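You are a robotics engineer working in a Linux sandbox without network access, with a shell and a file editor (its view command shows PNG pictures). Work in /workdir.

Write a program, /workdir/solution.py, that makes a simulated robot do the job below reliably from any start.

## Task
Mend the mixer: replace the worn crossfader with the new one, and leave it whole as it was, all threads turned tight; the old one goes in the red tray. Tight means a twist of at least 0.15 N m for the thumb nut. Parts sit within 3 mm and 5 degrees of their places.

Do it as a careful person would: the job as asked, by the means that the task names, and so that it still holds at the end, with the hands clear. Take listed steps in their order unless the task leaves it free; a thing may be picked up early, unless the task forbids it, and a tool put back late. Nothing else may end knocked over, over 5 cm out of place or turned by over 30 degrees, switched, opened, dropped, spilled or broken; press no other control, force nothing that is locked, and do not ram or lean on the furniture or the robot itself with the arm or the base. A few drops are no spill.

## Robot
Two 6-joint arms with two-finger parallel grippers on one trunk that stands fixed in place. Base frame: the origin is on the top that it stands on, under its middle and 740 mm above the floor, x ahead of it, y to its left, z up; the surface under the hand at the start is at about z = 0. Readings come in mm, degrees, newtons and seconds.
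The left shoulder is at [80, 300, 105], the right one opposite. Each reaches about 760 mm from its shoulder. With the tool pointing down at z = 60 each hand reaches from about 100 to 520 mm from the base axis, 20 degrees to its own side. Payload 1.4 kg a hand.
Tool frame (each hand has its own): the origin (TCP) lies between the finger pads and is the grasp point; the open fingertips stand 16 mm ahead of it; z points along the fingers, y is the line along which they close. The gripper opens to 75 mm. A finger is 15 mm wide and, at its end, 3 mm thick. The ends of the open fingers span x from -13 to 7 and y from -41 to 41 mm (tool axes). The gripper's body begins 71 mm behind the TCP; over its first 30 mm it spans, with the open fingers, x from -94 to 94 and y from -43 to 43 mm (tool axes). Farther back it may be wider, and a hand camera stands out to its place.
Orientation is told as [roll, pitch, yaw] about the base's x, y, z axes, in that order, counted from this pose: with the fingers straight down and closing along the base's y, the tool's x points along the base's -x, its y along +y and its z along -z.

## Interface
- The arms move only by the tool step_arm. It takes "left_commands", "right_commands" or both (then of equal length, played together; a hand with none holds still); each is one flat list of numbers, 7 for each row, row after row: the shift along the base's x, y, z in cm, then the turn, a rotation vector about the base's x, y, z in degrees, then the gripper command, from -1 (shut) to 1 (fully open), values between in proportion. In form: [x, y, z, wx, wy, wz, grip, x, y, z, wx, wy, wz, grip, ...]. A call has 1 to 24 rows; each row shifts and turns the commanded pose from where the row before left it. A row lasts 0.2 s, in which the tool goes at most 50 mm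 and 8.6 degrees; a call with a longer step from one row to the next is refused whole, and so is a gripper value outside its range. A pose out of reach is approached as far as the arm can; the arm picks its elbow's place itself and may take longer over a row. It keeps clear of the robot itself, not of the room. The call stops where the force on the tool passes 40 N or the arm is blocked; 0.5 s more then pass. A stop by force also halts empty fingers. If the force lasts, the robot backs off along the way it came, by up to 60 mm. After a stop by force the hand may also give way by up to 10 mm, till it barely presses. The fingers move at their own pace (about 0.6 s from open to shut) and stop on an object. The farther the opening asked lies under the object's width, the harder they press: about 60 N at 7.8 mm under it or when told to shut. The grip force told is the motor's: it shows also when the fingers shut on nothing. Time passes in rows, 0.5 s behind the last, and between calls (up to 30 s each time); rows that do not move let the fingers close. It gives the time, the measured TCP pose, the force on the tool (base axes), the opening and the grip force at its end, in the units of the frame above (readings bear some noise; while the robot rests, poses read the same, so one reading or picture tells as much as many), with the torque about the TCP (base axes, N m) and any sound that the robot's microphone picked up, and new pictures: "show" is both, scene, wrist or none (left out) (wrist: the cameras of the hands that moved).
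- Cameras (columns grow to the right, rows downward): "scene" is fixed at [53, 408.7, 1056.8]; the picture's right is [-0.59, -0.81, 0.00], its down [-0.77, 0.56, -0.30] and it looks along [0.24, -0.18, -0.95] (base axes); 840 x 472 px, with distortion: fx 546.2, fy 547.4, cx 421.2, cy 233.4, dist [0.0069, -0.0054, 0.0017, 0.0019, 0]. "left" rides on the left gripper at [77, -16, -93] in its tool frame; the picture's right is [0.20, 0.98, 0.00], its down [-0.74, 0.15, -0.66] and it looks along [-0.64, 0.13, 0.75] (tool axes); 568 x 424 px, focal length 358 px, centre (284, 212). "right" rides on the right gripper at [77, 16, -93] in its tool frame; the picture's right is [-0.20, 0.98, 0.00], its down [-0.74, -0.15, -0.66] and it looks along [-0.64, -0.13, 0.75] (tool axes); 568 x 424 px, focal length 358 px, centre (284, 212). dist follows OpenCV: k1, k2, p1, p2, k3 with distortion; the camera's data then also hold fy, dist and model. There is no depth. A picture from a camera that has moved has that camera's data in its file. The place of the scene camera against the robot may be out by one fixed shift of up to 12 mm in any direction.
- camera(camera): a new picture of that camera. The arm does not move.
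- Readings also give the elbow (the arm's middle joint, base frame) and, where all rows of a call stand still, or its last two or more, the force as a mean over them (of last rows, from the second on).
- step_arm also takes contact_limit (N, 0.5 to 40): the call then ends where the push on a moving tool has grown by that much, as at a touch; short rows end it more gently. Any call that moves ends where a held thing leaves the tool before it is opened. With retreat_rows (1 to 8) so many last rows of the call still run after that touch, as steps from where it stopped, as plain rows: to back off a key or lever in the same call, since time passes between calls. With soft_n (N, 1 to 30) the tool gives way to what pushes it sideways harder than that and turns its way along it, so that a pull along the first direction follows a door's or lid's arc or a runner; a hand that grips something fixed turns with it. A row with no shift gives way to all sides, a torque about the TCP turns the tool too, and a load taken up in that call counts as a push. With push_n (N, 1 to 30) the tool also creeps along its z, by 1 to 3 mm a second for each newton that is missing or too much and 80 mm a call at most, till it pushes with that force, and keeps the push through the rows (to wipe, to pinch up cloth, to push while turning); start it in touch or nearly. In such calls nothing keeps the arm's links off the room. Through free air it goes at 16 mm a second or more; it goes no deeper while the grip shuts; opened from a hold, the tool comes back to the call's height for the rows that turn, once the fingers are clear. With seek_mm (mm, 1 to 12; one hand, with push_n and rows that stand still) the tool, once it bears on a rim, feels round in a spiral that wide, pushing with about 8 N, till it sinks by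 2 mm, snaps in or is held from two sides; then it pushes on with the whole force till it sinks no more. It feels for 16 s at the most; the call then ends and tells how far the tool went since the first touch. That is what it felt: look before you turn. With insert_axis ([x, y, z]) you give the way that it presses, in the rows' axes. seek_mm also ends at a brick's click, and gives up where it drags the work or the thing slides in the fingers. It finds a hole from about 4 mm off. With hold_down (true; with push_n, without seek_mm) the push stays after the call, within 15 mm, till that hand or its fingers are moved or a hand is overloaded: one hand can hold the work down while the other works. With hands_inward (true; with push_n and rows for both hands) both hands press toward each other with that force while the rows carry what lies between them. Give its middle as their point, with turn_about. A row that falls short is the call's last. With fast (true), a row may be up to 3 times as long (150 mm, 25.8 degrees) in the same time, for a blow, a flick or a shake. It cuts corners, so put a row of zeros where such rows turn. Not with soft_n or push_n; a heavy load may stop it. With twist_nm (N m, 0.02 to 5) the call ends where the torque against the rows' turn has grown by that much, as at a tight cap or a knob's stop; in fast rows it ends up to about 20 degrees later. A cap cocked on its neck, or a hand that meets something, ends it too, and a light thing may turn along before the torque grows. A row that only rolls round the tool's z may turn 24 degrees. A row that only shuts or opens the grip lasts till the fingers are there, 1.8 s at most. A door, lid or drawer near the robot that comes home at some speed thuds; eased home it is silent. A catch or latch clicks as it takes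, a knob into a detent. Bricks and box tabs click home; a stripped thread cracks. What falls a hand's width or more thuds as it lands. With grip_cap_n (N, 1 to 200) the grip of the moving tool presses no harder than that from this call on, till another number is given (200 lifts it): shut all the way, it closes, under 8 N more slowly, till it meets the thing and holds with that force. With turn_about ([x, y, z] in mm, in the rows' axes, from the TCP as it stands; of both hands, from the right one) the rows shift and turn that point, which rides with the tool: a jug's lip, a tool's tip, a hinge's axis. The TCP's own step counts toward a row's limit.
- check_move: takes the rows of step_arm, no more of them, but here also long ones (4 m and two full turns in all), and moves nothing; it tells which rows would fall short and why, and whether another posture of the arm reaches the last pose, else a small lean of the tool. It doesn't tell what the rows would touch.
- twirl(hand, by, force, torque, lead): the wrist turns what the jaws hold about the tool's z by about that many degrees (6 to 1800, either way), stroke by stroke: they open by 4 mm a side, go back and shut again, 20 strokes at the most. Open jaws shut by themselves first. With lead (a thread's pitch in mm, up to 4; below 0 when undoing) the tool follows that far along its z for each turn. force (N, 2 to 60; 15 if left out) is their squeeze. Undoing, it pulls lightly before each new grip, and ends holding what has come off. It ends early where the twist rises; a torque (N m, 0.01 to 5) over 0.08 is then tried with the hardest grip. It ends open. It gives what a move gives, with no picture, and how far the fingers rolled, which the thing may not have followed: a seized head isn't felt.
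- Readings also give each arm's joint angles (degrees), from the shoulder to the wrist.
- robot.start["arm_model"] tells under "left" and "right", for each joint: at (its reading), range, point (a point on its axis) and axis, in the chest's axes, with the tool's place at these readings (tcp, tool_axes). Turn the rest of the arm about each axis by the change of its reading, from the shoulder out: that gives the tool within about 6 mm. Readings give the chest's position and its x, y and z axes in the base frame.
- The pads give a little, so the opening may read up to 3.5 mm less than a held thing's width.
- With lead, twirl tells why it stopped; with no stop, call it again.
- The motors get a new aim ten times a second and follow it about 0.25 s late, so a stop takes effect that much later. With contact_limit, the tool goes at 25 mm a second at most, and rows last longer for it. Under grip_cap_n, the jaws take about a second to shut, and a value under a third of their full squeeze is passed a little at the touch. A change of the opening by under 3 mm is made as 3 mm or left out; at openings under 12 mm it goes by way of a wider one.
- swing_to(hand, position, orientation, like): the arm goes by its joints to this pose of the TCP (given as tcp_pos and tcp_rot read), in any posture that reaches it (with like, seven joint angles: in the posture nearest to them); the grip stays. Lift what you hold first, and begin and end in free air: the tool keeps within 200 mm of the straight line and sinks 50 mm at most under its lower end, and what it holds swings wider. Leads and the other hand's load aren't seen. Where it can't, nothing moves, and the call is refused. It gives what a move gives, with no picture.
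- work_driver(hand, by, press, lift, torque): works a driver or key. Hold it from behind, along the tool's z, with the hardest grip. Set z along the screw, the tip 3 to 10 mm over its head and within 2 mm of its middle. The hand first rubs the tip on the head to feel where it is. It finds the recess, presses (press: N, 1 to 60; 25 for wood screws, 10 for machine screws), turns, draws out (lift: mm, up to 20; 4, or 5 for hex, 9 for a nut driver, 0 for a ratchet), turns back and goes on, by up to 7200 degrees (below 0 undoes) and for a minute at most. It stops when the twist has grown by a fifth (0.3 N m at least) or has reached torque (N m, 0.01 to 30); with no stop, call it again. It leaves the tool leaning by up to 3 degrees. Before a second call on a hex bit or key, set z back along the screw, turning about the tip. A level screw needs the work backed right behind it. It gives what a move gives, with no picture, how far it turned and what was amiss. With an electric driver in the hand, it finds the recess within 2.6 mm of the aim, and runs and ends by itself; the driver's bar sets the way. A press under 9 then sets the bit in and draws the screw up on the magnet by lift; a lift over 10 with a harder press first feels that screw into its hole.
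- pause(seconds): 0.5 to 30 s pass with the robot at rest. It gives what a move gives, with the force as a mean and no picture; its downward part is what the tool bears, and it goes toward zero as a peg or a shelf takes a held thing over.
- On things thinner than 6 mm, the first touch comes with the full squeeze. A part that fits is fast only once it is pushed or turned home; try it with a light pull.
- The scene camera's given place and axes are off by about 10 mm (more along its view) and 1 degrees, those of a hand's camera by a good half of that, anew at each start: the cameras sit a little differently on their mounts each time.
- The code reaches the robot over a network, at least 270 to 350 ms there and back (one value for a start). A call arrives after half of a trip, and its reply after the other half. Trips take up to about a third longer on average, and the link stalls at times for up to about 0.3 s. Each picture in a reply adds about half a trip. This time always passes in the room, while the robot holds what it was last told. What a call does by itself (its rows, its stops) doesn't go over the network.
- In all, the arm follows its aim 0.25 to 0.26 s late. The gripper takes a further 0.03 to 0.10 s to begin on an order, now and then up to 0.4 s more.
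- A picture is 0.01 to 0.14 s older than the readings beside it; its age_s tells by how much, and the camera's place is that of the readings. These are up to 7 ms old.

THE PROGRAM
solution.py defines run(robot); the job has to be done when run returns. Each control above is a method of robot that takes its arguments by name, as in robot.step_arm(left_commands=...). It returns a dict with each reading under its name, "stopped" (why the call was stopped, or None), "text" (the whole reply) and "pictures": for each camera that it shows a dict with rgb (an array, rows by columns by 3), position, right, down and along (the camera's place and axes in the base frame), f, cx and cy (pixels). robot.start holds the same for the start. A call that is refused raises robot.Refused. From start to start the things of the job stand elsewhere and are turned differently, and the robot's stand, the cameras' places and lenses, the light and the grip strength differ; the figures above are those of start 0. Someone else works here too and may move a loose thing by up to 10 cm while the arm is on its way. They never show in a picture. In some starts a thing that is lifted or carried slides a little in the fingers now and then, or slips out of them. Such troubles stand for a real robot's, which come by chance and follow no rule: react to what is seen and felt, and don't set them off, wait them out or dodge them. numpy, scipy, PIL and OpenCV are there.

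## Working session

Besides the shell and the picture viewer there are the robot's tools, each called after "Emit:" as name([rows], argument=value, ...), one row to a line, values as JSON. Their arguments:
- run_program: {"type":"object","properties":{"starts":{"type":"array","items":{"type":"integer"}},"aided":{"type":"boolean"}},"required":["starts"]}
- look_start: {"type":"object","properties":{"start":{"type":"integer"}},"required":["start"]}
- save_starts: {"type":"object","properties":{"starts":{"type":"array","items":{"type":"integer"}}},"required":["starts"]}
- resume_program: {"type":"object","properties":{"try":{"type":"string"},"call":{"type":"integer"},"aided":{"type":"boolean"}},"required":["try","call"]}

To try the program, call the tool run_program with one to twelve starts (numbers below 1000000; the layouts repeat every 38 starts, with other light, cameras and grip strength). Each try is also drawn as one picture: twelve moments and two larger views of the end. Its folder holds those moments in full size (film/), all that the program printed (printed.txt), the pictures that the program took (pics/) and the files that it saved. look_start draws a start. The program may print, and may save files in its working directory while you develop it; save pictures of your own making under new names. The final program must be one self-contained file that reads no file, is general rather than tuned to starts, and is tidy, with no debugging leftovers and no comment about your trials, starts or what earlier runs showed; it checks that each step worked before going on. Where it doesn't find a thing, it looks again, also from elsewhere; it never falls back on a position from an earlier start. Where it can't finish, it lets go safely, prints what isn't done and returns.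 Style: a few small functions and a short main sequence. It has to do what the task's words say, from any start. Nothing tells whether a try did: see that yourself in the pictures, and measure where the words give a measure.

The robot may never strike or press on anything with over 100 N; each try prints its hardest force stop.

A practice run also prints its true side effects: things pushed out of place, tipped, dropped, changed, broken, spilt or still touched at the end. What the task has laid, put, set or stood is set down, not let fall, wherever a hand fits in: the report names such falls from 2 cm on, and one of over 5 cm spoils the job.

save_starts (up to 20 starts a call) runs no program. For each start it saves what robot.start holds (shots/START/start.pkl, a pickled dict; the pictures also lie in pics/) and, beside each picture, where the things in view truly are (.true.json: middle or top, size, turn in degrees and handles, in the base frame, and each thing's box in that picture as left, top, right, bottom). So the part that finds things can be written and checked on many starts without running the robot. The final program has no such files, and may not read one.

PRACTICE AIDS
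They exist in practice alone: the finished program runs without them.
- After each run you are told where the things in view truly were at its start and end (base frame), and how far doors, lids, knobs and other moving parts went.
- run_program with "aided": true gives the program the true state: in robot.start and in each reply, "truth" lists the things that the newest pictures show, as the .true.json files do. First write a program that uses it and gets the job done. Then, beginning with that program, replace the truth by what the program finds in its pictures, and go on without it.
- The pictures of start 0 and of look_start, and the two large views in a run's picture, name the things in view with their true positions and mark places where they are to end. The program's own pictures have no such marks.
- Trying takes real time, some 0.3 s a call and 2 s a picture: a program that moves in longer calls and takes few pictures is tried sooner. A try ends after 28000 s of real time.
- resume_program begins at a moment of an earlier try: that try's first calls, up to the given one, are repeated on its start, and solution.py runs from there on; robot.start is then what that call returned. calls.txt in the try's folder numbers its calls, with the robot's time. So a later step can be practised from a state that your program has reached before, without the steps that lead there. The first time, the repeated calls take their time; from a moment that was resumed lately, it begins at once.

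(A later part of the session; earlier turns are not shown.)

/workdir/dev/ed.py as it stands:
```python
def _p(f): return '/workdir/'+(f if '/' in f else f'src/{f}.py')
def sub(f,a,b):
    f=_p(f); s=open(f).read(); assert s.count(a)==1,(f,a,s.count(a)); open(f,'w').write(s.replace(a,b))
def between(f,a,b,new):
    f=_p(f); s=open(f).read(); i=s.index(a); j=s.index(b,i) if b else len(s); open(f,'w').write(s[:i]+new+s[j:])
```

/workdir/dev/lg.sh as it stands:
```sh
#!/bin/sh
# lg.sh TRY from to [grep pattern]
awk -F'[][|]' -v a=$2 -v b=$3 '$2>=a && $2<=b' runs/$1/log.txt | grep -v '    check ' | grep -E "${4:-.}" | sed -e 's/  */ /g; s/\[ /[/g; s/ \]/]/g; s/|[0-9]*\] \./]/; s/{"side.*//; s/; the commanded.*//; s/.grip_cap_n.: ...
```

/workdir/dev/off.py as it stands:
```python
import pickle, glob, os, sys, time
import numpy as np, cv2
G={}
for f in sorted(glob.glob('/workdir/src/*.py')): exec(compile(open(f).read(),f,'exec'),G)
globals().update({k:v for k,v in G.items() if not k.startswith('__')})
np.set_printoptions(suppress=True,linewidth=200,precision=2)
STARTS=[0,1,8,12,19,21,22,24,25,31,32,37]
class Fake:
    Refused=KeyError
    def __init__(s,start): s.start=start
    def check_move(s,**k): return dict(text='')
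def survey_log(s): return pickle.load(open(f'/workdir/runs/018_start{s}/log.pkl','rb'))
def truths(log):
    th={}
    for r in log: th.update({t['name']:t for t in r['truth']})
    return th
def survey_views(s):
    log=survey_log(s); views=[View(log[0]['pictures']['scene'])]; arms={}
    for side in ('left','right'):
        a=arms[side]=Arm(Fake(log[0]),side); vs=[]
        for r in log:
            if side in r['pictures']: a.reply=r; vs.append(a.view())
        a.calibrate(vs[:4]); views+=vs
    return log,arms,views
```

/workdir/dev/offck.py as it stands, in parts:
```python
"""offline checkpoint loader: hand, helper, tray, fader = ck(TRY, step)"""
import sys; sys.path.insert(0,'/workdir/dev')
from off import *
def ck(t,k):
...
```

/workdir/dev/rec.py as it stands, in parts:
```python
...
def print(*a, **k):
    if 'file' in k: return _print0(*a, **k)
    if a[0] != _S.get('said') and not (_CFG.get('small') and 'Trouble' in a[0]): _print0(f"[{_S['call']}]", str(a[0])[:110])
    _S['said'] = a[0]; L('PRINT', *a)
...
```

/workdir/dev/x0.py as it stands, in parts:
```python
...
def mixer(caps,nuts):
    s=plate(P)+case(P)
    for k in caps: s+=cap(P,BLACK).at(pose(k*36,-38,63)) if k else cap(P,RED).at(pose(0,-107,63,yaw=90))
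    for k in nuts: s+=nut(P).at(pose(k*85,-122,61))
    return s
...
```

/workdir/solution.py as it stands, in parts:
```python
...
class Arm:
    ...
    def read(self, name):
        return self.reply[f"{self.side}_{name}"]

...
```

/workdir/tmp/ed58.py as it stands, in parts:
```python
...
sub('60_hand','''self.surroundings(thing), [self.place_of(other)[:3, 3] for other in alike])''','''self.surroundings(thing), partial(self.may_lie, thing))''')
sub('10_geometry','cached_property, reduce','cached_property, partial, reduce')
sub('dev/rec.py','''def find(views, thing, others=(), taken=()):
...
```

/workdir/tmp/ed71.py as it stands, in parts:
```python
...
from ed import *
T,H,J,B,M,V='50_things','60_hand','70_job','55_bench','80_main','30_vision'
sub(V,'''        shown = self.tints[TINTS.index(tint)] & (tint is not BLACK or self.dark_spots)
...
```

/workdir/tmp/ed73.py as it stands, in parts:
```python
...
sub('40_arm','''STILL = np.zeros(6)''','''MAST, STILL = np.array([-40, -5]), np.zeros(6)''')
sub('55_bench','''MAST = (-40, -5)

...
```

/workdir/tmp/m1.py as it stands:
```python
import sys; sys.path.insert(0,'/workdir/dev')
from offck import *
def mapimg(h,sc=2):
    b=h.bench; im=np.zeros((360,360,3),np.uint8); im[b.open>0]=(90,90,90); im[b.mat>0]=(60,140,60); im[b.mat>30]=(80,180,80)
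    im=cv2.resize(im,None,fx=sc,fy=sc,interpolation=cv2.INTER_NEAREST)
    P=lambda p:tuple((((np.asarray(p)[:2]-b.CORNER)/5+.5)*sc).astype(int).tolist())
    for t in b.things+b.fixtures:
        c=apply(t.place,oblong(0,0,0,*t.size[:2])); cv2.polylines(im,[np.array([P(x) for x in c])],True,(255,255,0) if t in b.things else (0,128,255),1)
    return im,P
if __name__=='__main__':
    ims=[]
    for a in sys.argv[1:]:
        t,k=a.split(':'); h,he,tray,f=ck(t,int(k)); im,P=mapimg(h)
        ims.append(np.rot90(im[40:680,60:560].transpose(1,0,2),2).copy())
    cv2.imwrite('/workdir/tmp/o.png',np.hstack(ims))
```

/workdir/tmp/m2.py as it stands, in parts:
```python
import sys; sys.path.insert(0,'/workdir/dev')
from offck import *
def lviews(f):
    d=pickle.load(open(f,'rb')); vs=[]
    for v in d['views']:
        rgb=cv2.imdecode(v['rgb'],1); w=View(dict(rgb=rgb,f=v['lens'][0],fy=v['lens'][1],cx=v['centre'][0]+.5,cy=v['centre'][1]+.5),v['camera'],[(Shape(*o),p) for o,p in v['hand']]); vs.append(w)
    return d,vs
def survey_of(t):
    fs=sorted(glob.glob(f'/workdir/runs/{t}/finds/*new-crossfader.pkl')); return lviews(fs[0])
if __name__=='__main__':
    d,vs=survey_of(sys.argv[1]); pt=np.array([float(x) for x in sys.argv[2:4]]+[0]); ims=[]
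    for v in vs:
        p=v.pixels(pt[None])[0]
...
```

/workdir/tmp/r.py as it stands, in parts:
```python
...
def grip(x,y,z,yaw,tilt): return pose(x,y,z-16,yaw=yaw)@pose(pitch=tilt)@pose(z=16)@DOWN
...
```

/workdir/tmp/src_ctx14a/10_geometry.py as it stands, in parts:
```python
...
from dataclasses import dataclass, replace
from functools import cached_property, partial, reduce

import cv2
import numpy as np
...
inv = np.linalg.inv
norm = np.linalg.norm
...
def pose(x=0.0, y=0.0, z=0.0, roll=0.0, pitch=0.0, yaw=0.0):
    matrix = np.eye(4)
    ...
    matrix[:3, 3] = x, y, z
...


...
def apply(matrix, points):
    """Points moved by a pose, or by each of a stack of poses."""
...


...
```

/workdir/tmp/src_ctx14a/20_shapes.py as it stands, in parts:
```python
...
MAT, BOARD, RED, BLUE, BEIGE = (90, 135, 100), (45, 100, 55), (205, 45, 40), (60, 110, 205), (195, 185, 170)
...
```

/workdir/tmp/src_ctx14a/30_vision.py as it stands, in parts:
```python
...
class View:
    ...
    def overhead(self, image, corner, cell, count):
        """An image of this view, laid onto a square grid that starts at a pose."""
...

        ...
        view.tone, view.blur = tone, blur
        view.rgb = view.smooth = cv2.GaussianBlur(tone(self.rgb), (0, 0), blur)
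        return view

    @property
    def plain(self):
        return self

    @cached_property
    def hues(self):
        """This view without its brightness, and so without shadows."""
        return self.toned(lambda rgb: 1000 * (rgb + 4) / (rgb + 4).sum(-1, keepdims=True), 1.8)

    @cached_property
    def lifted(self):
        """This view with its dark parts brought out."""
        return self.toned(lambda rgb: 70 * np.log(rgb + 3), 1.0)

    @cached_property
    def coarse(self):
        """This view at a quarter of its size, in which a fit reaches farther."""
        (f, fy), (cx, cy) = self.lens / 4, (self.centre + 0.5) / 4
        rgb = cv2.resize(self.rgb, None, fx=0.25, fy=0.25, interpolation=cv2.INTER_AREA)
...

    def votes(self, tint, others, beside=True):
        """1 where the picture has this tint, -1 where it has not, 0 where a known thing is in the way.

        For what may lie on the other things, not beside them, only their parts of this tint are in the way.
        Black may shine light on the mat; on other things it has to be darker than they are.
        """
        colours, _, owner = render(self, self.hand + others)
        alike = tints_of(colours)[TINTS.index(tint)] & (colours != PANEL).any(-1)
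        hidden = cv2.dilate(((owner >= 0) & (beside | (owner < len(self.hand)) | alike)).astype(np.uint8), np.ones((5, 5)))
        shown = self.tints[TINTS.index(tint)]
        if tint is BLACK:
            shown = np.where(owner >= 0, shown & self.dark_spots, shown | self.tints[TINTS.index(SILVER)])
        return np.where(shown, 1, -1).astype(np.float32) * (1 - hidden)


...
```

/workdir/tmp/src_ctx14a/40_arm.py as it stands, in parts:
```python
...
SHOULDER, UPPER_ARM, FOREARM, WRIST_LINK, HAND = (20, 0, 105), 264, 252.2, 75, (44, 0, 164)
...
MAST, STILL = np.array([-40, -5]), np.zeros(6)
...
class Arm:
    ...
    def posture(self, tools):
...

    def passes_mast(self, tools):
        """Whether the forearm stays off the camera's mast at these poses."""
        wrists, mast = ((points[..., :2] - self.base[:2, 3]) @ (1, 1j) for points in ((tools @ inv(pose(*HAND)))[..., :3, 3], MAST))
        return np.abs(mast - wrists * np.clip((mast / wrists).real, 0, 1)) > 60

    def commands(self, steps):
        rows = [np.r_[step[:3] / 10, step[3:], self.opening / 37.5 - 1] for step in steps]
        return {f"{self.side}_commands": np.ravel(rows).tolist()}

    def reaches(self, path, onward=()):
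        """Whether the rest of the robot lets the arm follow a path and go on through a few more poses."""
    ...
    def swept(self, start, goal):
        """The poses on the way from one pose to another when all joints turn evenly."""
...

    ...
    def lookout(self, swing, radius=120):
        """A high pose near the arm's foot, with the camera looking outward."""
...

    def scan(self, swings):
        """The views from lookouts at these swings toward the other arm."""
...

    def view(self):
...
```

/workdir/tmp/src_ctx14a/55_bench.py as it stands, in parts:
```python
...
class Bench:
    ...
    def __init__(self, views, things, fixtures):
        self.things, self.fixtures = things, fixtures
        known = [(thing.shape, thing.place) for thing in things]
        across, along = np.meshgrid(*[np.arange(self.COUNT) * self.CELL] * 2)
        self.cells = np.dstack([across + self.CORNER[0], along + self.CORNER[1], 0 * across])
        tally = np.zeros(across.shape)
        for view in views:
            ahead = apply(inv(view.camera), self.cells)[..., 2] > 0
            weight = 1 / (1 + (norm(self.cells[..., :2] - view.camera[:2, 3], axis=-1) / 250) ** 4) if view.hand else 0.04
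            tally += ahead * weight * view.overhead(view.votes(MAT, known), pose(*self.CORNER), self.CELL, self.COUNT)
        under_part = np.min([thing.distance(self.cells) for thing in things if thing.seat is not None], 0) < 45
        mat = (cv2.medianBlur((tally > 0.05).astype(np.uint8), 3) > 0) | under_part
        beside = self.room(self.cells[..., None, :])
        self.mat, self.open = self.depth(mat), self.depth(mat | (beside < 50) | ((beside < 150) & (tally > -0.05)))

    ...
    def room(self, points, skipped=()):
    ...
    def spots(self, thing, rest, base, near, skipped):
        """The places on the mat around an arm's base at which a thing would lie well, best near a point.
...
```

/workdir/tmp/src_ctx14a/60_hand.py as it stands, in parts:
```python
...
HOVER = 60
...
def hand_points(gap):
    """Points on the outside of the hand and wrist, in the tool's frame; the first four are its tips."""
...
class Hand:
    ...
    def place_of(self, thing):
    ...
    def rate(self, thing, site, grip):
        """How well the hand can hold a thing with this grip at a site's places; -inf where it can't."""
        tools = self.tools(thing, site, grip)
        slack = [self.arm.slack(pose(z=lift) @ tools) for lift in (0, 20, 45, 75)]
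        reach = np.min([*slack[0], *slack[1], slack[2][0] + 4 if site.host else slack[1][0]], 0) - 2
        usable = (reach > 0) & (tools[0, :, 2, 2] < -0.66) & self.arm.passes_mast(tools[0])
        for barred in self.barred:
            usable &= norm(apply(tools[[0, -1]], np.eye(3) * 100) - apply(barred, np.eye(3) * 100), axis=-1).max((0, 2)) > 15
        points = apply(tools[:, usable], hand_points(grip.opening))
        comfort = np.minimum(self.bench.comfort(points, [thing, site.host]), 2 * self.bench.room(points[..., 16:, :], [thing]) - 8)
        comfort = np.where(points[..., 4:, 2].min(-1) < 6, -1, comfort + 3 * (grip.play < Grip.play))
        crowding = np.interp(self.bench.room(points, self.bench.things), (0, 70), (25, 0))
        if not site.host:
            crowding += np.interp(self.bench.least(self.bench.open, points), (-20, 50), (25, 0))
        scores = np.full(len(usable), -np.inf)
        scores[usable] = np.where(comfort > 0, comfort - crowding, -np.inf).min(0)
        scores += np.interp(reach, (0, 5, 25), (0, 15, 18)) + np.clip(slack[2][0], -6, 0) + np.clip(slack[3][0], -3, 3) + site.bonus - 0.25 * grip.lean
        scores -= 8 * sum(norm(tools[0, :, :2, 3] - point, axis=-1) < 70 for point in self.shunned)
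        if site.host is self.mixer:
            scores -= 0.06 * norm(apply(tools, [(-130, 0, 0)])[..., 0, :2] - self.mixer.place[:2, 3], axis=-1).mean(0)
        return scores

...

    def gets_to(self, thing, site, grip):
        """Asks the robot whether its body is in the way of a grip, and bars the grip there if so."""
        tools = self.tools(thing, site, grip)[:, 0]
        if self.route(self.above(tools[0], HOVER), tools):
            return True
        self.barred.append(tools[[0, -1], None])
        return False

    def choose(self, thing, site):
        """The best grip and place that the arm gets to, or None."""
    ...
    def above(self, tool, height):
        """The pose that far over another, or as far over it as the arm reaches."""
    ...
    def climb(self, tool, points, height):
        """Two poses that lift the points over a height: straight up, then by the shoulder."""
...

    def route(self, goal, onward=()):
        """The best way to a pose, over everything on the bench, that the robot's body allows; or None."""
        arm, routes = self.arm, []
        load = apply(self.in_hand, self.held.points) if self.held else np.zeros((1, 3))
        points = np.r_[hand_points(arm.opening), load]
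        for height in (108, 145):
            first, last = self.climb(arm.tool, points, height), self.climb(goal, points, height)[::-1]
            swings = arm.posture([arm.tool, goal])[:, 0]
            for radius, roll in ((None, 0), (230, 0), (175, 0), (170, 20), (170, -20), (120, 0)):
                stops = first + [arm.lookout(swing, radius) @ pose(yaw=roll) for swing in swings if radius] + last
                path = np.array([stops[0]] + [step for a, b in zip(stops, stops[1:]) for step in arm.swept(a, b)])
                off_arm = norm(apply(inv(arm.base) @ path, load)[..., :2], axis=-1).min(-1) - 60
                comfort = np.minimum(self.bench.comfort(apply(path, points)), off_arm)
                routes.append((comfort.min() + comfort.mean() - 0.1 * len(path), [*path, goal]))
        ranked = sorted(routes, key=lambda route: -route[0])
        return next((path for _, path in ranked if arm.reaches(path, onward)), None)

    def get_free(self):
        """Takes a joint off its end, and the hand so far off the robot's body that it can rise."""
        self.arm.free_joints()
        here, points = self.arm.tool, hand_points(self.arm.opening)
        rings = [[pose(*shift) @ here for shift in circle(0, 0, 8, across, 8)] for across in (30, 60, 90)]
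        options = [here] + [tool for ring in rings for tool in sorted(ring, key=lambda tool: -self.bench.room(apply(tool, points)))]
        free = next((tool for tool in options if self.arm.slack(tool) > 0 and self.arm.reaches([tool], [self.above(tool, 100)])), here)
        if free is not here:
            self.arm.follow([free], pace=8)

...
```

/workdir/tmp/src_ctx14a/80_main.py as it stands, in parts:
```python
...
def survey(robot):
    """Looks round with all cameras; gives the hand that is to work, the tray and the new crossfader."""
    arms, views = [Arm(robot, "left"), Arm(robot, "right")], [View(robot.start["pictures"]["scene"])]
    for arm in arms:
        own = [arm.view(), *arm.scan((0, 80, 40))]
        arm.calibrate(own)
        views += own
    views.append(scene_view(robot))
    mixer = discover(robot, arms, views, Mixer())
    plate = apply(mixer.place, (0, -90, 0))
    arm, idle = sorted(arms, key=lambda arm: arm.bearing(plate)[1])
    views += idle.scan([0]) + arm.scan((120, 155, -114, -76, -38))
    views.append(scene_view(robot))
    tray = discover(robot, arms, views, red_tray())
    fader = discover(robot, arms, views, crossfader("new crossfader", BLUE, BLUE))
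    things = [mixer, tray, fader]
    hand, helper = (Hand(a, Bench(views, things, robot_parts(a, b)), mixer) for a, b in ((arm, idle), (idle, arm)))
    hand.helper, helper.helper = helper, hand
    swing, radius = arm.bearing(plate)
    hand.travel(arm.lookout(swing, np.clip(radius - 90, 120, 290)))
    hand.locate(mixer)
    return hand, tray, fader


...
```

```bash
cd /workdir && cat > tmp/ed74.py <<'EOF'
import sys; sys.path.insert(0,'/workdir/dev')
from ed import *
sub('10_geometry','from functools import cached_property, partial, reduce\n','from functools import cached_property, partial, reduce\nfrom itertools import product\n')
sub('30_vision','''    def votes(self, tint, others, beside=True):''','''    @cached_property
    def deep_shadow(self):
        """Where the picture is dark and greenish, as the mat is right under a hand."""
        r, g, b = np.moveaxis(cv2.GaussianBlur(self.rgb, (0, 0), 3), -1, 0)
        return (g > 1.3 * r) & (g > 1.1 * b) & (g < 45)

    def votes(self, tint, others, beside=True):''')
sub('55_bench','''            tally += ahead * weight * view.overhead(view.votes(MAT, known), pose(*self.CORNER), self.CELL, self.COUNT)
''','''            votes = np.maximum(view.votes(MAT, known), view.deep_shadow - np.float32(1))
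            tally += ahead * weight * view.overhead(votes, pose(*self.CORNER), self.CELL, self.COUNT)
''')
between('40_arm','    def passes_mast','    def commands','''    def off_mast(self, tools):
        """How far the forearm stays from the camera's mast at these poses."""
        wrists = (tools @ inv(pose(*HAND)))[..., :3, 3]
        wrists, mast = ((points[..., :2] - self.base[:2, 3]) @ (1, 1j) for points in (wrists, MAST))
        return np.abs(mast - wrists * np.clip((mast / wrists).real, 0, 1))

''')
sub('60_hand','self.arm.passes_mast(tools[0])','(self.arm.off_mast(tools[0]) > 60)')
between('60_hand','    def route(self','    def get_free','''    def ways(self, start, goal, load):
        """Ways between two poses over everything on the bench, the best first; none knocks the load on the robot.

        They swing round the arm's foot at some radius. A broad load may be rolled, and swung past the ends.
        """
        arm, ways, points = self.arm, [], np.r_[hand_points(self.arm.opening), load]
        rolls, overruns = ((0, 20, -20, 40, -40), (0, 15)) if np.ptp(load, axis=0).max() > 100 else ([0], [0])
        swings = arm.posture([start, goal])[:, 0]
        for height in (108, 145):
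            first, last = self.climb(start, points, height), self.climb(goal, points, height)[::-1]
            for radius, roll, overrun in [(None, 0, 0), *product((120, 145, 175, 230), rolls, overruns)]:
                ends = swings + overrun * np.sign(swings - swings.mean())
                stops = first + [arm.lookout(swing, radius) @ pose(yaw=roll) for swing in ends if radius] + last
                path = np.array([stops[0]] + [step for a, b in zip(stops, stops[1:]) for step in arm.swept(a, b)])
                off_arm = norm(apply(inv(arm.base) @ path, load)[..., :2], axis=-1).min(-1) - 60
                off_robot = np.minimum(off_arm, self.bench.room(apply(path, load), self.bench.things))
                comfort = np.min([self.bench.comfort(apply(path, points)), off_arm, arm.off_mast(path) - 105], 0)
                if off_robot.min() > min(8, *off_robot[[0, -1]] - 3):
                    ways.append((comfort.min() + comfort.mean() + 0.5 * comfort.clip(max=0).sum() - 0.1 * len(path), [*path, goal]))
        return [path for _, path in sorted(ways, key=lambda way: -way[0])]

    def route(self, goal, onward=()):
        """The best way to a pose that the robot's body allows, or None."""
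        load = apply(self.in_hand, self.held.points) if self.held else np.zeros((1, 3))
        return next((path for path in self.ways(self.arm.tool, goal, load)[:12] if self.arm.reaches(path, onward)), None)

''')
between('60_hand','    def gets_to','        self.barred.append','''    def gets_to(self, thing, site, grip):
        """Whether the arm gets to a grip at a site, and a broad thing with it; the grip is barred there if not."""
        tools, load = self.tools(thing, site, grip)[:, 0], apply(inv(grip.pose), thing.points)
        passes = thing is not self.mixer.plate or self.ways(self.place_of(thing) @ grip.pose, tools[0], load)
        if passes and self.route(self.above(tools[0], HOVER), tools):
            return True
''')
EOF
python3 tmp/ed74.py && cat > tmp/t5.py <<'EOF'
import sys; sys.path.insert(0,'/workdir/dev')
from offck import *
hand,helper,tray,fader=ck('044_start171',6)
plate=hand.mixer.plate; arm=hand.arm
t0=time.time(); g,place=hand.choose(plate,hand.spots(plate)); print(time.time()-t0,len(hand.barred))
print(g.pose.round(1), place[:3,3], plate.points.shape)
load=apply(inv(g.pose),plate.points); t0=time.time()
ws=hand.ways(hand.place_of(plate)@g.pose,place@g.pose,load); print(len(ws),time.time()-t0)
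for w in ws[:4]:
    w=np.array(w); print(len(w),hand.bench.room(apply(w,load),hand.bench.things).min().round(),arm.off_mast(w).min().round(),(norm(apply(inv(arm.base)@w,load)[...,:2],axis=-1).min()-60).round()); print(arm.posture(w)[::4,[0,5]].round().T, norm((w-arm.base)[::4,:2,3],axis=1).round())
EOF
python3 tmp/t5.py; python3 tmp/m8.py 044_start171 043_start133 044_start183 043_start108
```

```text
8.763337135314941 1
[[ -0.   -1.    0.  -94.3]
 [ -1.    0.    0.2   6.2]
 [ -0.2   0.   -1.   21.8]
 [  0.    0.    0.    1. ]] [-140.  160.    0.] (108, 3)
4 1.3539025783538818
45 19.0 104.0 19.0
[[ -34.  -35.  -37.  -53.  -72.  -92. -112. -131. -130. -129. -128. -127.]
 [  51.   38.   20.   16.   16.   16.   16.   16.   -3.  -23.  -42.  -52.]] [329. 270. 193. 175. 175. 175. 175. 175. 165. 161. 161. 162.]
45 19.0 104.0 19.0
[[ -34.  -35.  -37.  -53.  -72.  -92. -112. -131. -130. -129. -128. -127.]
 [  51.   38.   20.   16.   16.   16.   16.   16.   -3.  -23.  -42.  -52.]] [329. 270. 193. 175. 175. 175. 175. 175. 165. 160. 160. 162.]
51 19.0 104.0 19.0
[[ -34.  -30.  -24.  -38.  -57.  -77.  -97. -117. -136. -144. -138. -133. -127.]
 [  51.   38.   20.   16.   16.   16.   16.   16.   16.    6.  -13.  -32.  -52.]] [329. 270. 193. 175. 175. 175. 175. 175. 175. 169. 162. 160. 162.]
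51 19.0 104.0 19.0
[[ -34.  -30.  -24.  -38.  -57.  -77.  -97. -117. -136. -144. -138. -133. -127.]
 [  51.   38.   20.   16.   16.   16.   16.   16.   16.    6.  -13.  -32.  -52.]] [329. 270. 193. 175. 175. 175. 175. 175. 175. 169. 161. 160. 162.]
043_start133 130 l0>[-69 183] l30>[-178  122] left c 0 right  0 red ca 0 left n 0/135 right  10/135 face p 0 margin 49/38
044_start183 131 r65>[-246  130] l30>[-198  102] left c 10 right  0 red ca 20 left n 10/135 right  10/135 face p 0 margin 33/30
044_start171 133 l0>[229 280] l30>[417 261] left c 0 right  0 red ca 0 left n 0/135 right  10/135 face p 10 margin 57/11
043_start108 72 l0>[-109  223] l30>[-217  199] left c 0 right  0 red ca 10 left n 0/135 right  10/135 face p 0 margin 43/35
```

View /workdir/tmp/o.png

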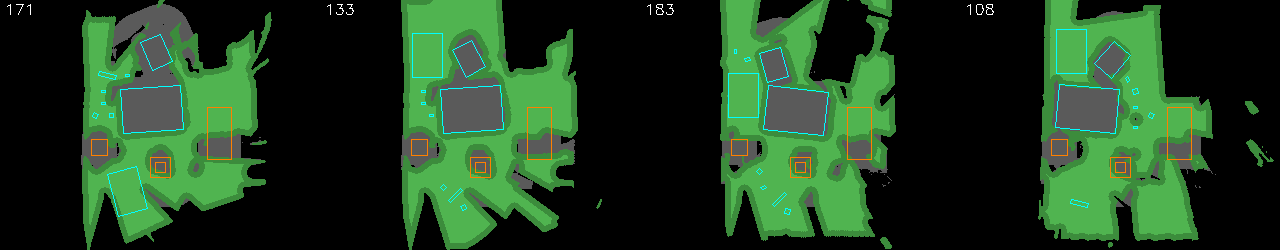

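```bash
cd /workdir && cat dev/ck.py && cat build.sh && python3 - <<'EOF'
import sys; sys.path.insert(0,'/workdir/dev')
from ed import *
sub('80_main','arm.scan((120, 155, -114, -76, -38))','arm.scan(range(155, -120, -20))')
EOF
python3 dev/ck.py last=0 && sh build.sh rec && grep -n "last" dev/*rec*.py | head
```

```text
"""ck.py [last=N] TRY:STEP ... : sets up resumes; prints call numbers"""
import sys,json,re
cfg=dict(resume=[])
for a in sys.argv[1:]:
    if '=' in a: cfg[a.split('=')[0]]=int(a.split('=')[1]); continue
    t,k=a.split(':')
    l=next(l for l in open(f'/workdir/runs/{t}/log.txt') if f'] STEP {k} ' in l)
    cfg['resume'].append({'try':t,'step':int(k),**json.loads(l[l.index('{'):])}); print(t,'call',l[1:l.index('|')],l[:l.index('{')])
json.dump(cfg,open('/workdir/tmp/cfg.json','w'))
cd /workdir; cat src/*.py > solution.py
[ -n "$1" ] && printf '\n\n_CFG = %s\n' "$(python3 -c "import json;print(repr(json.load(open('tmp/cfg.json'))))")" >> solution.py
for t in "$@"; do cat dev/$t.py >> solution.py; done
96:    _S['first'] = 0; _S['last'] = _cfg().get('last', 99); _S['cap'] = robot.start['time'] + _cfg().get('cap', 3000)
104:    _S['k'] = _S['first']; return _steps0(*a)[_S['first']:_S['last'] + 1]
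```

```bash
cd /workdir && W=260 sh dev/lg.sh 044_start183 781 798 | cut -c1-230; grep -c STOP runs/04[134]_*/log.txt | tr '\n' ' '; grep -h 'force on the tool' runs/04[134]_*/log.txt | grep STOP | cut -c1-150
```

```text
[781] l 24 d [82.7 177.7 -57.8] [1.4 -0.1 6.4] -> [224. 271.2 75.5] [-0.6 -0.2 -90.2] gap 11.7 F [1.2 -0.4 -0.8] Tz 0.0 
[782] l 4 d [-0.6 0.8 0.7] [0.5 0.2 0.2] -> [223.8 271. 75.1] [-0.6 0. -89.9] gap 11.7 F [0.2 0.6 -2.3] Tz -0.01 PIC 
[782|1348] inspect face plate q=0.89 moved [-0.3 0.6 0.6 -0.1 0.9 -0.4]
[783] l 12 d [2.5 -0.6 -25.2] [0.1 -1.5 0.3] -> [225.3 271.5 49.5] [0.8 0. -89.8] gap 11.7 F [0.5 0.9 -3.1] Tz 0.01 
[784] l 1 d [0. 0. -5.] [0. 0. 0.] -> [224.6 272.3 46.7] [0.7 0. -89.7] gap 11.7 F [-1.1 0.2 -2.5] Tz 0.01 
[785] l 1 d [0. 0. -5.] [0. -0.1 0.] -> [225.1 271.6 41.7] [0.7 0. -89.7] gap 11.7 F [2.7 -1.2 -2.1] Tz 0.0 
[786] l 1 d [0. 0. -5.] [0. 0. -0.1] -> [224. 271.8 36.9] [0.7 0.1 -89.7] gap 11.7 F [0.8 0. -1.9] Tz 0.01 
[787] l 1 d [0. 0. -5.] [-0.1 -0.1 -0.1] -> [224.6 271.7 31.6] [0.7 0. -89.8] gap 11.7 F [0.4 0.5 -1.9] Tz -0.03 
[788] l 1 d [0. 0. -5.] [0. -0.1 0.] -> [226.2 272.2 27.1] [1.4 -0.2 -89.7] gap 11.7 F [0.5 -0.7 -1.1] Tz -0.03 
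[789] l 1 d [0. 0. -5.] [0.2 0.5 -0.1] -> [229.6 272.9 23.9] [2. 0. -89.6] gap 11.7 F [-0.9 0. 0.4] Tz -0.01 
[790] l 1 d [0. 0. -5.] [0. 0.9 -0.1] -> [231.2 272.1 22.4] [1.8 0. -89.7] gap 11.7 F [-5. -0.5 7.8] Tz -0.07 
[791] l 1 d [0. 0. -5.] [0. 0.8 -0.1] -> [231.1 272.1 22.1] [1.7 0.1 -89.7] gap 11.7 F [-5.5 0. 13.4] Tz -0.08 
[792] l 1 d [0. 0. -5.] [-0.1 0.8 -0.1] -> [230.6 272.2 20.3] [0.6 0.4 -89.8] gap 11.8 F [-7.6 -1.4 16.4] Tz -0.14 
[793] l 1 d [0. 0. -5.] [-0.3 -0.2 0.] -> [230.4 272.1 19.9] [0.5 0.5 -89.8] gap 11.8 F [-8.1 0.3 21.] Tz -0.2 
[794] l 2 d [5.1 0.6 7.4] [0.8 -2.2 0.6] -> [231.4 271.6 22.1] [1.2 0.6 -89.9] gap 11.8 F [-6.1 0.5 12.7] Tz -0.18 
[795] l 1 d [0. 0. 0.] [0. 0. 0.] -> [231.7 271.4 21.3] [1.3 0.8 -89.9] gap 29.8 F [-1.3 1.1 0.8] Tz -0.03 STOP stopped in row 1 (left hand): the force on the tool passed its limit at 40 N (the readings are from after the stop)
[796] l 6 d [0. 0. 50.] [0. 0. 0.] -> [231.8 272.3 69.3] [1.1 1. -89.9] gap 29.8 F [0. -0.8 -1.2] Tz -0.02 PIC 
[796|1367] find face plate 1 (array([331.7, 281.6, 3.7]), 180, np.float64(1.0))
[796|1367] locate face plate at [331.7 281.6 3.7] up [-0. 0. 1.] hd 180 truth []
[798|1367] STEP 7 scrap worn crossfader 
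runs/041_start101/log.txt:2 runs/041_start102/log.txt:2 runs/041_start105/log.txt:3 runs/041_start107/log.txt:0 runs/041_start108/log.txt:4 runs/041_start112/log.txt:2 runs/041_start83/log.txt:3 runs/041_start86/log.txt:3 runs/041_start94/log.txt:3 runs/041_start96/log.txt:2 runs/041_start97/log.txt:2 runs/041_start99/log.txt:0 runs/043_start105/log.txt:4 runs/043_start107/log.txt:3 runs/043_start108/log.txt:3 runs/043_start114/log.txt:2 runs/043_start115/log.txt:3 runs/043_start116/log.txt:2 runs/043_start120/log.txt:2 runs/043_start122/log.txt:2 runs/043_start133/log.txt:3 runs/043_start136/log.txt:2 runs/043_start151/log.txt:1 runs/043_start99/log.txt:2 runs/044_start155/log.txt:2 runs/044_start156/log.txt:2 runs/044_start157/log.txt:2 runs/044_start161/log.txt:2 runs/044_start163/log.txt:2 runs/044_start164/log.txt:2 runs/044_start165/log.txt:2 runs/044_start171/log.txt:3 runs/044_start176/log.txt:2 runs/044_start183/log.txt:4 runs/044_start184/log.txt:2 runs/044_start189/log.txt:2 [902|2577]    . l 1 d [ 0.  0. -5.] [0.2 0.1 0. ] -> [312.2  70.4  87.3] [  1.9 -27.2 -51.1] gap 23.5 F [0.3 0.3 4.6] Tz -0.03    STOP stopped in row 
[385|1120]    . l 1 d [ 0.  0. -5.] [ 0.  -0.1  0. ] -> [258.3 273.8  63.6] [  0.  -12.1  -5.3] gap 19.0 F [-1.4 -0.1  2.6] Tz 0.0    STOP stopped in 
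[467|1282]    . l 24 d [212.6  50.1   8.3] [ 0.3 -0.2 96.8] -> [ 96.5 184.5 162.3] [-23.    2.2 -43.1] gap 15.2 F [-1.1  1.6 -2.1] Tz -0.65    STOP st
[375|1085]    . l 1 d [0. 0. 0.] [0. 0. 0.] -> [358.6 325.1  76.3] [ -0.8   0.3 -40.1] gap 24.5 F [1.4 0.7 1.1] Tz 0.03    STOP stopped in row 1 (left
[378|1093]    . l 1 d [0. 0. 0.] [0. 0. 0.] -> [261.4 119.8  77.4] [ -0.1  -3.4 -40.9] gap 26.4 F [ 1.5 -1.1  1.1] Tz -0.01    STOP stopped in row 1 (
[850|2400]    . l 1 d [ 0.  0. -5.] [0.1 0.1 0. ] -> [318.2  64.5  83.5] [ -7.4 -13.5  40.2] gap 13.4 F [-0.1  0.1  6. ] Tz 0.0    STOP stopped in row
[426|1148]    . l 24 d [221.1  54.5   3.9] [ 0.3 -0.7 87.4] -> [ 92.4 186.1 157.9] [-23.4   1.5 -49.1] gap 13.0 F [-5.3 -0.2 -3.9] Tz -0.65    STOP st
[795|1365]    . l 1 d [0. 0. 0.] [0. 0. 0.] -> [231.7 271.4  21.3] [  1.3   0.8 -89.9] gap 29.8 F [-1.3  1.1  0.8] Tz -0.03    STOP stopped in row 1 (
```

```bash
cd /workdir && python3 dev/ck.py cap=3600 && sh build.sh rec && python3 -c "import ast;ast.parse(open('solution.py').read())"
```

```text
(no output)
```

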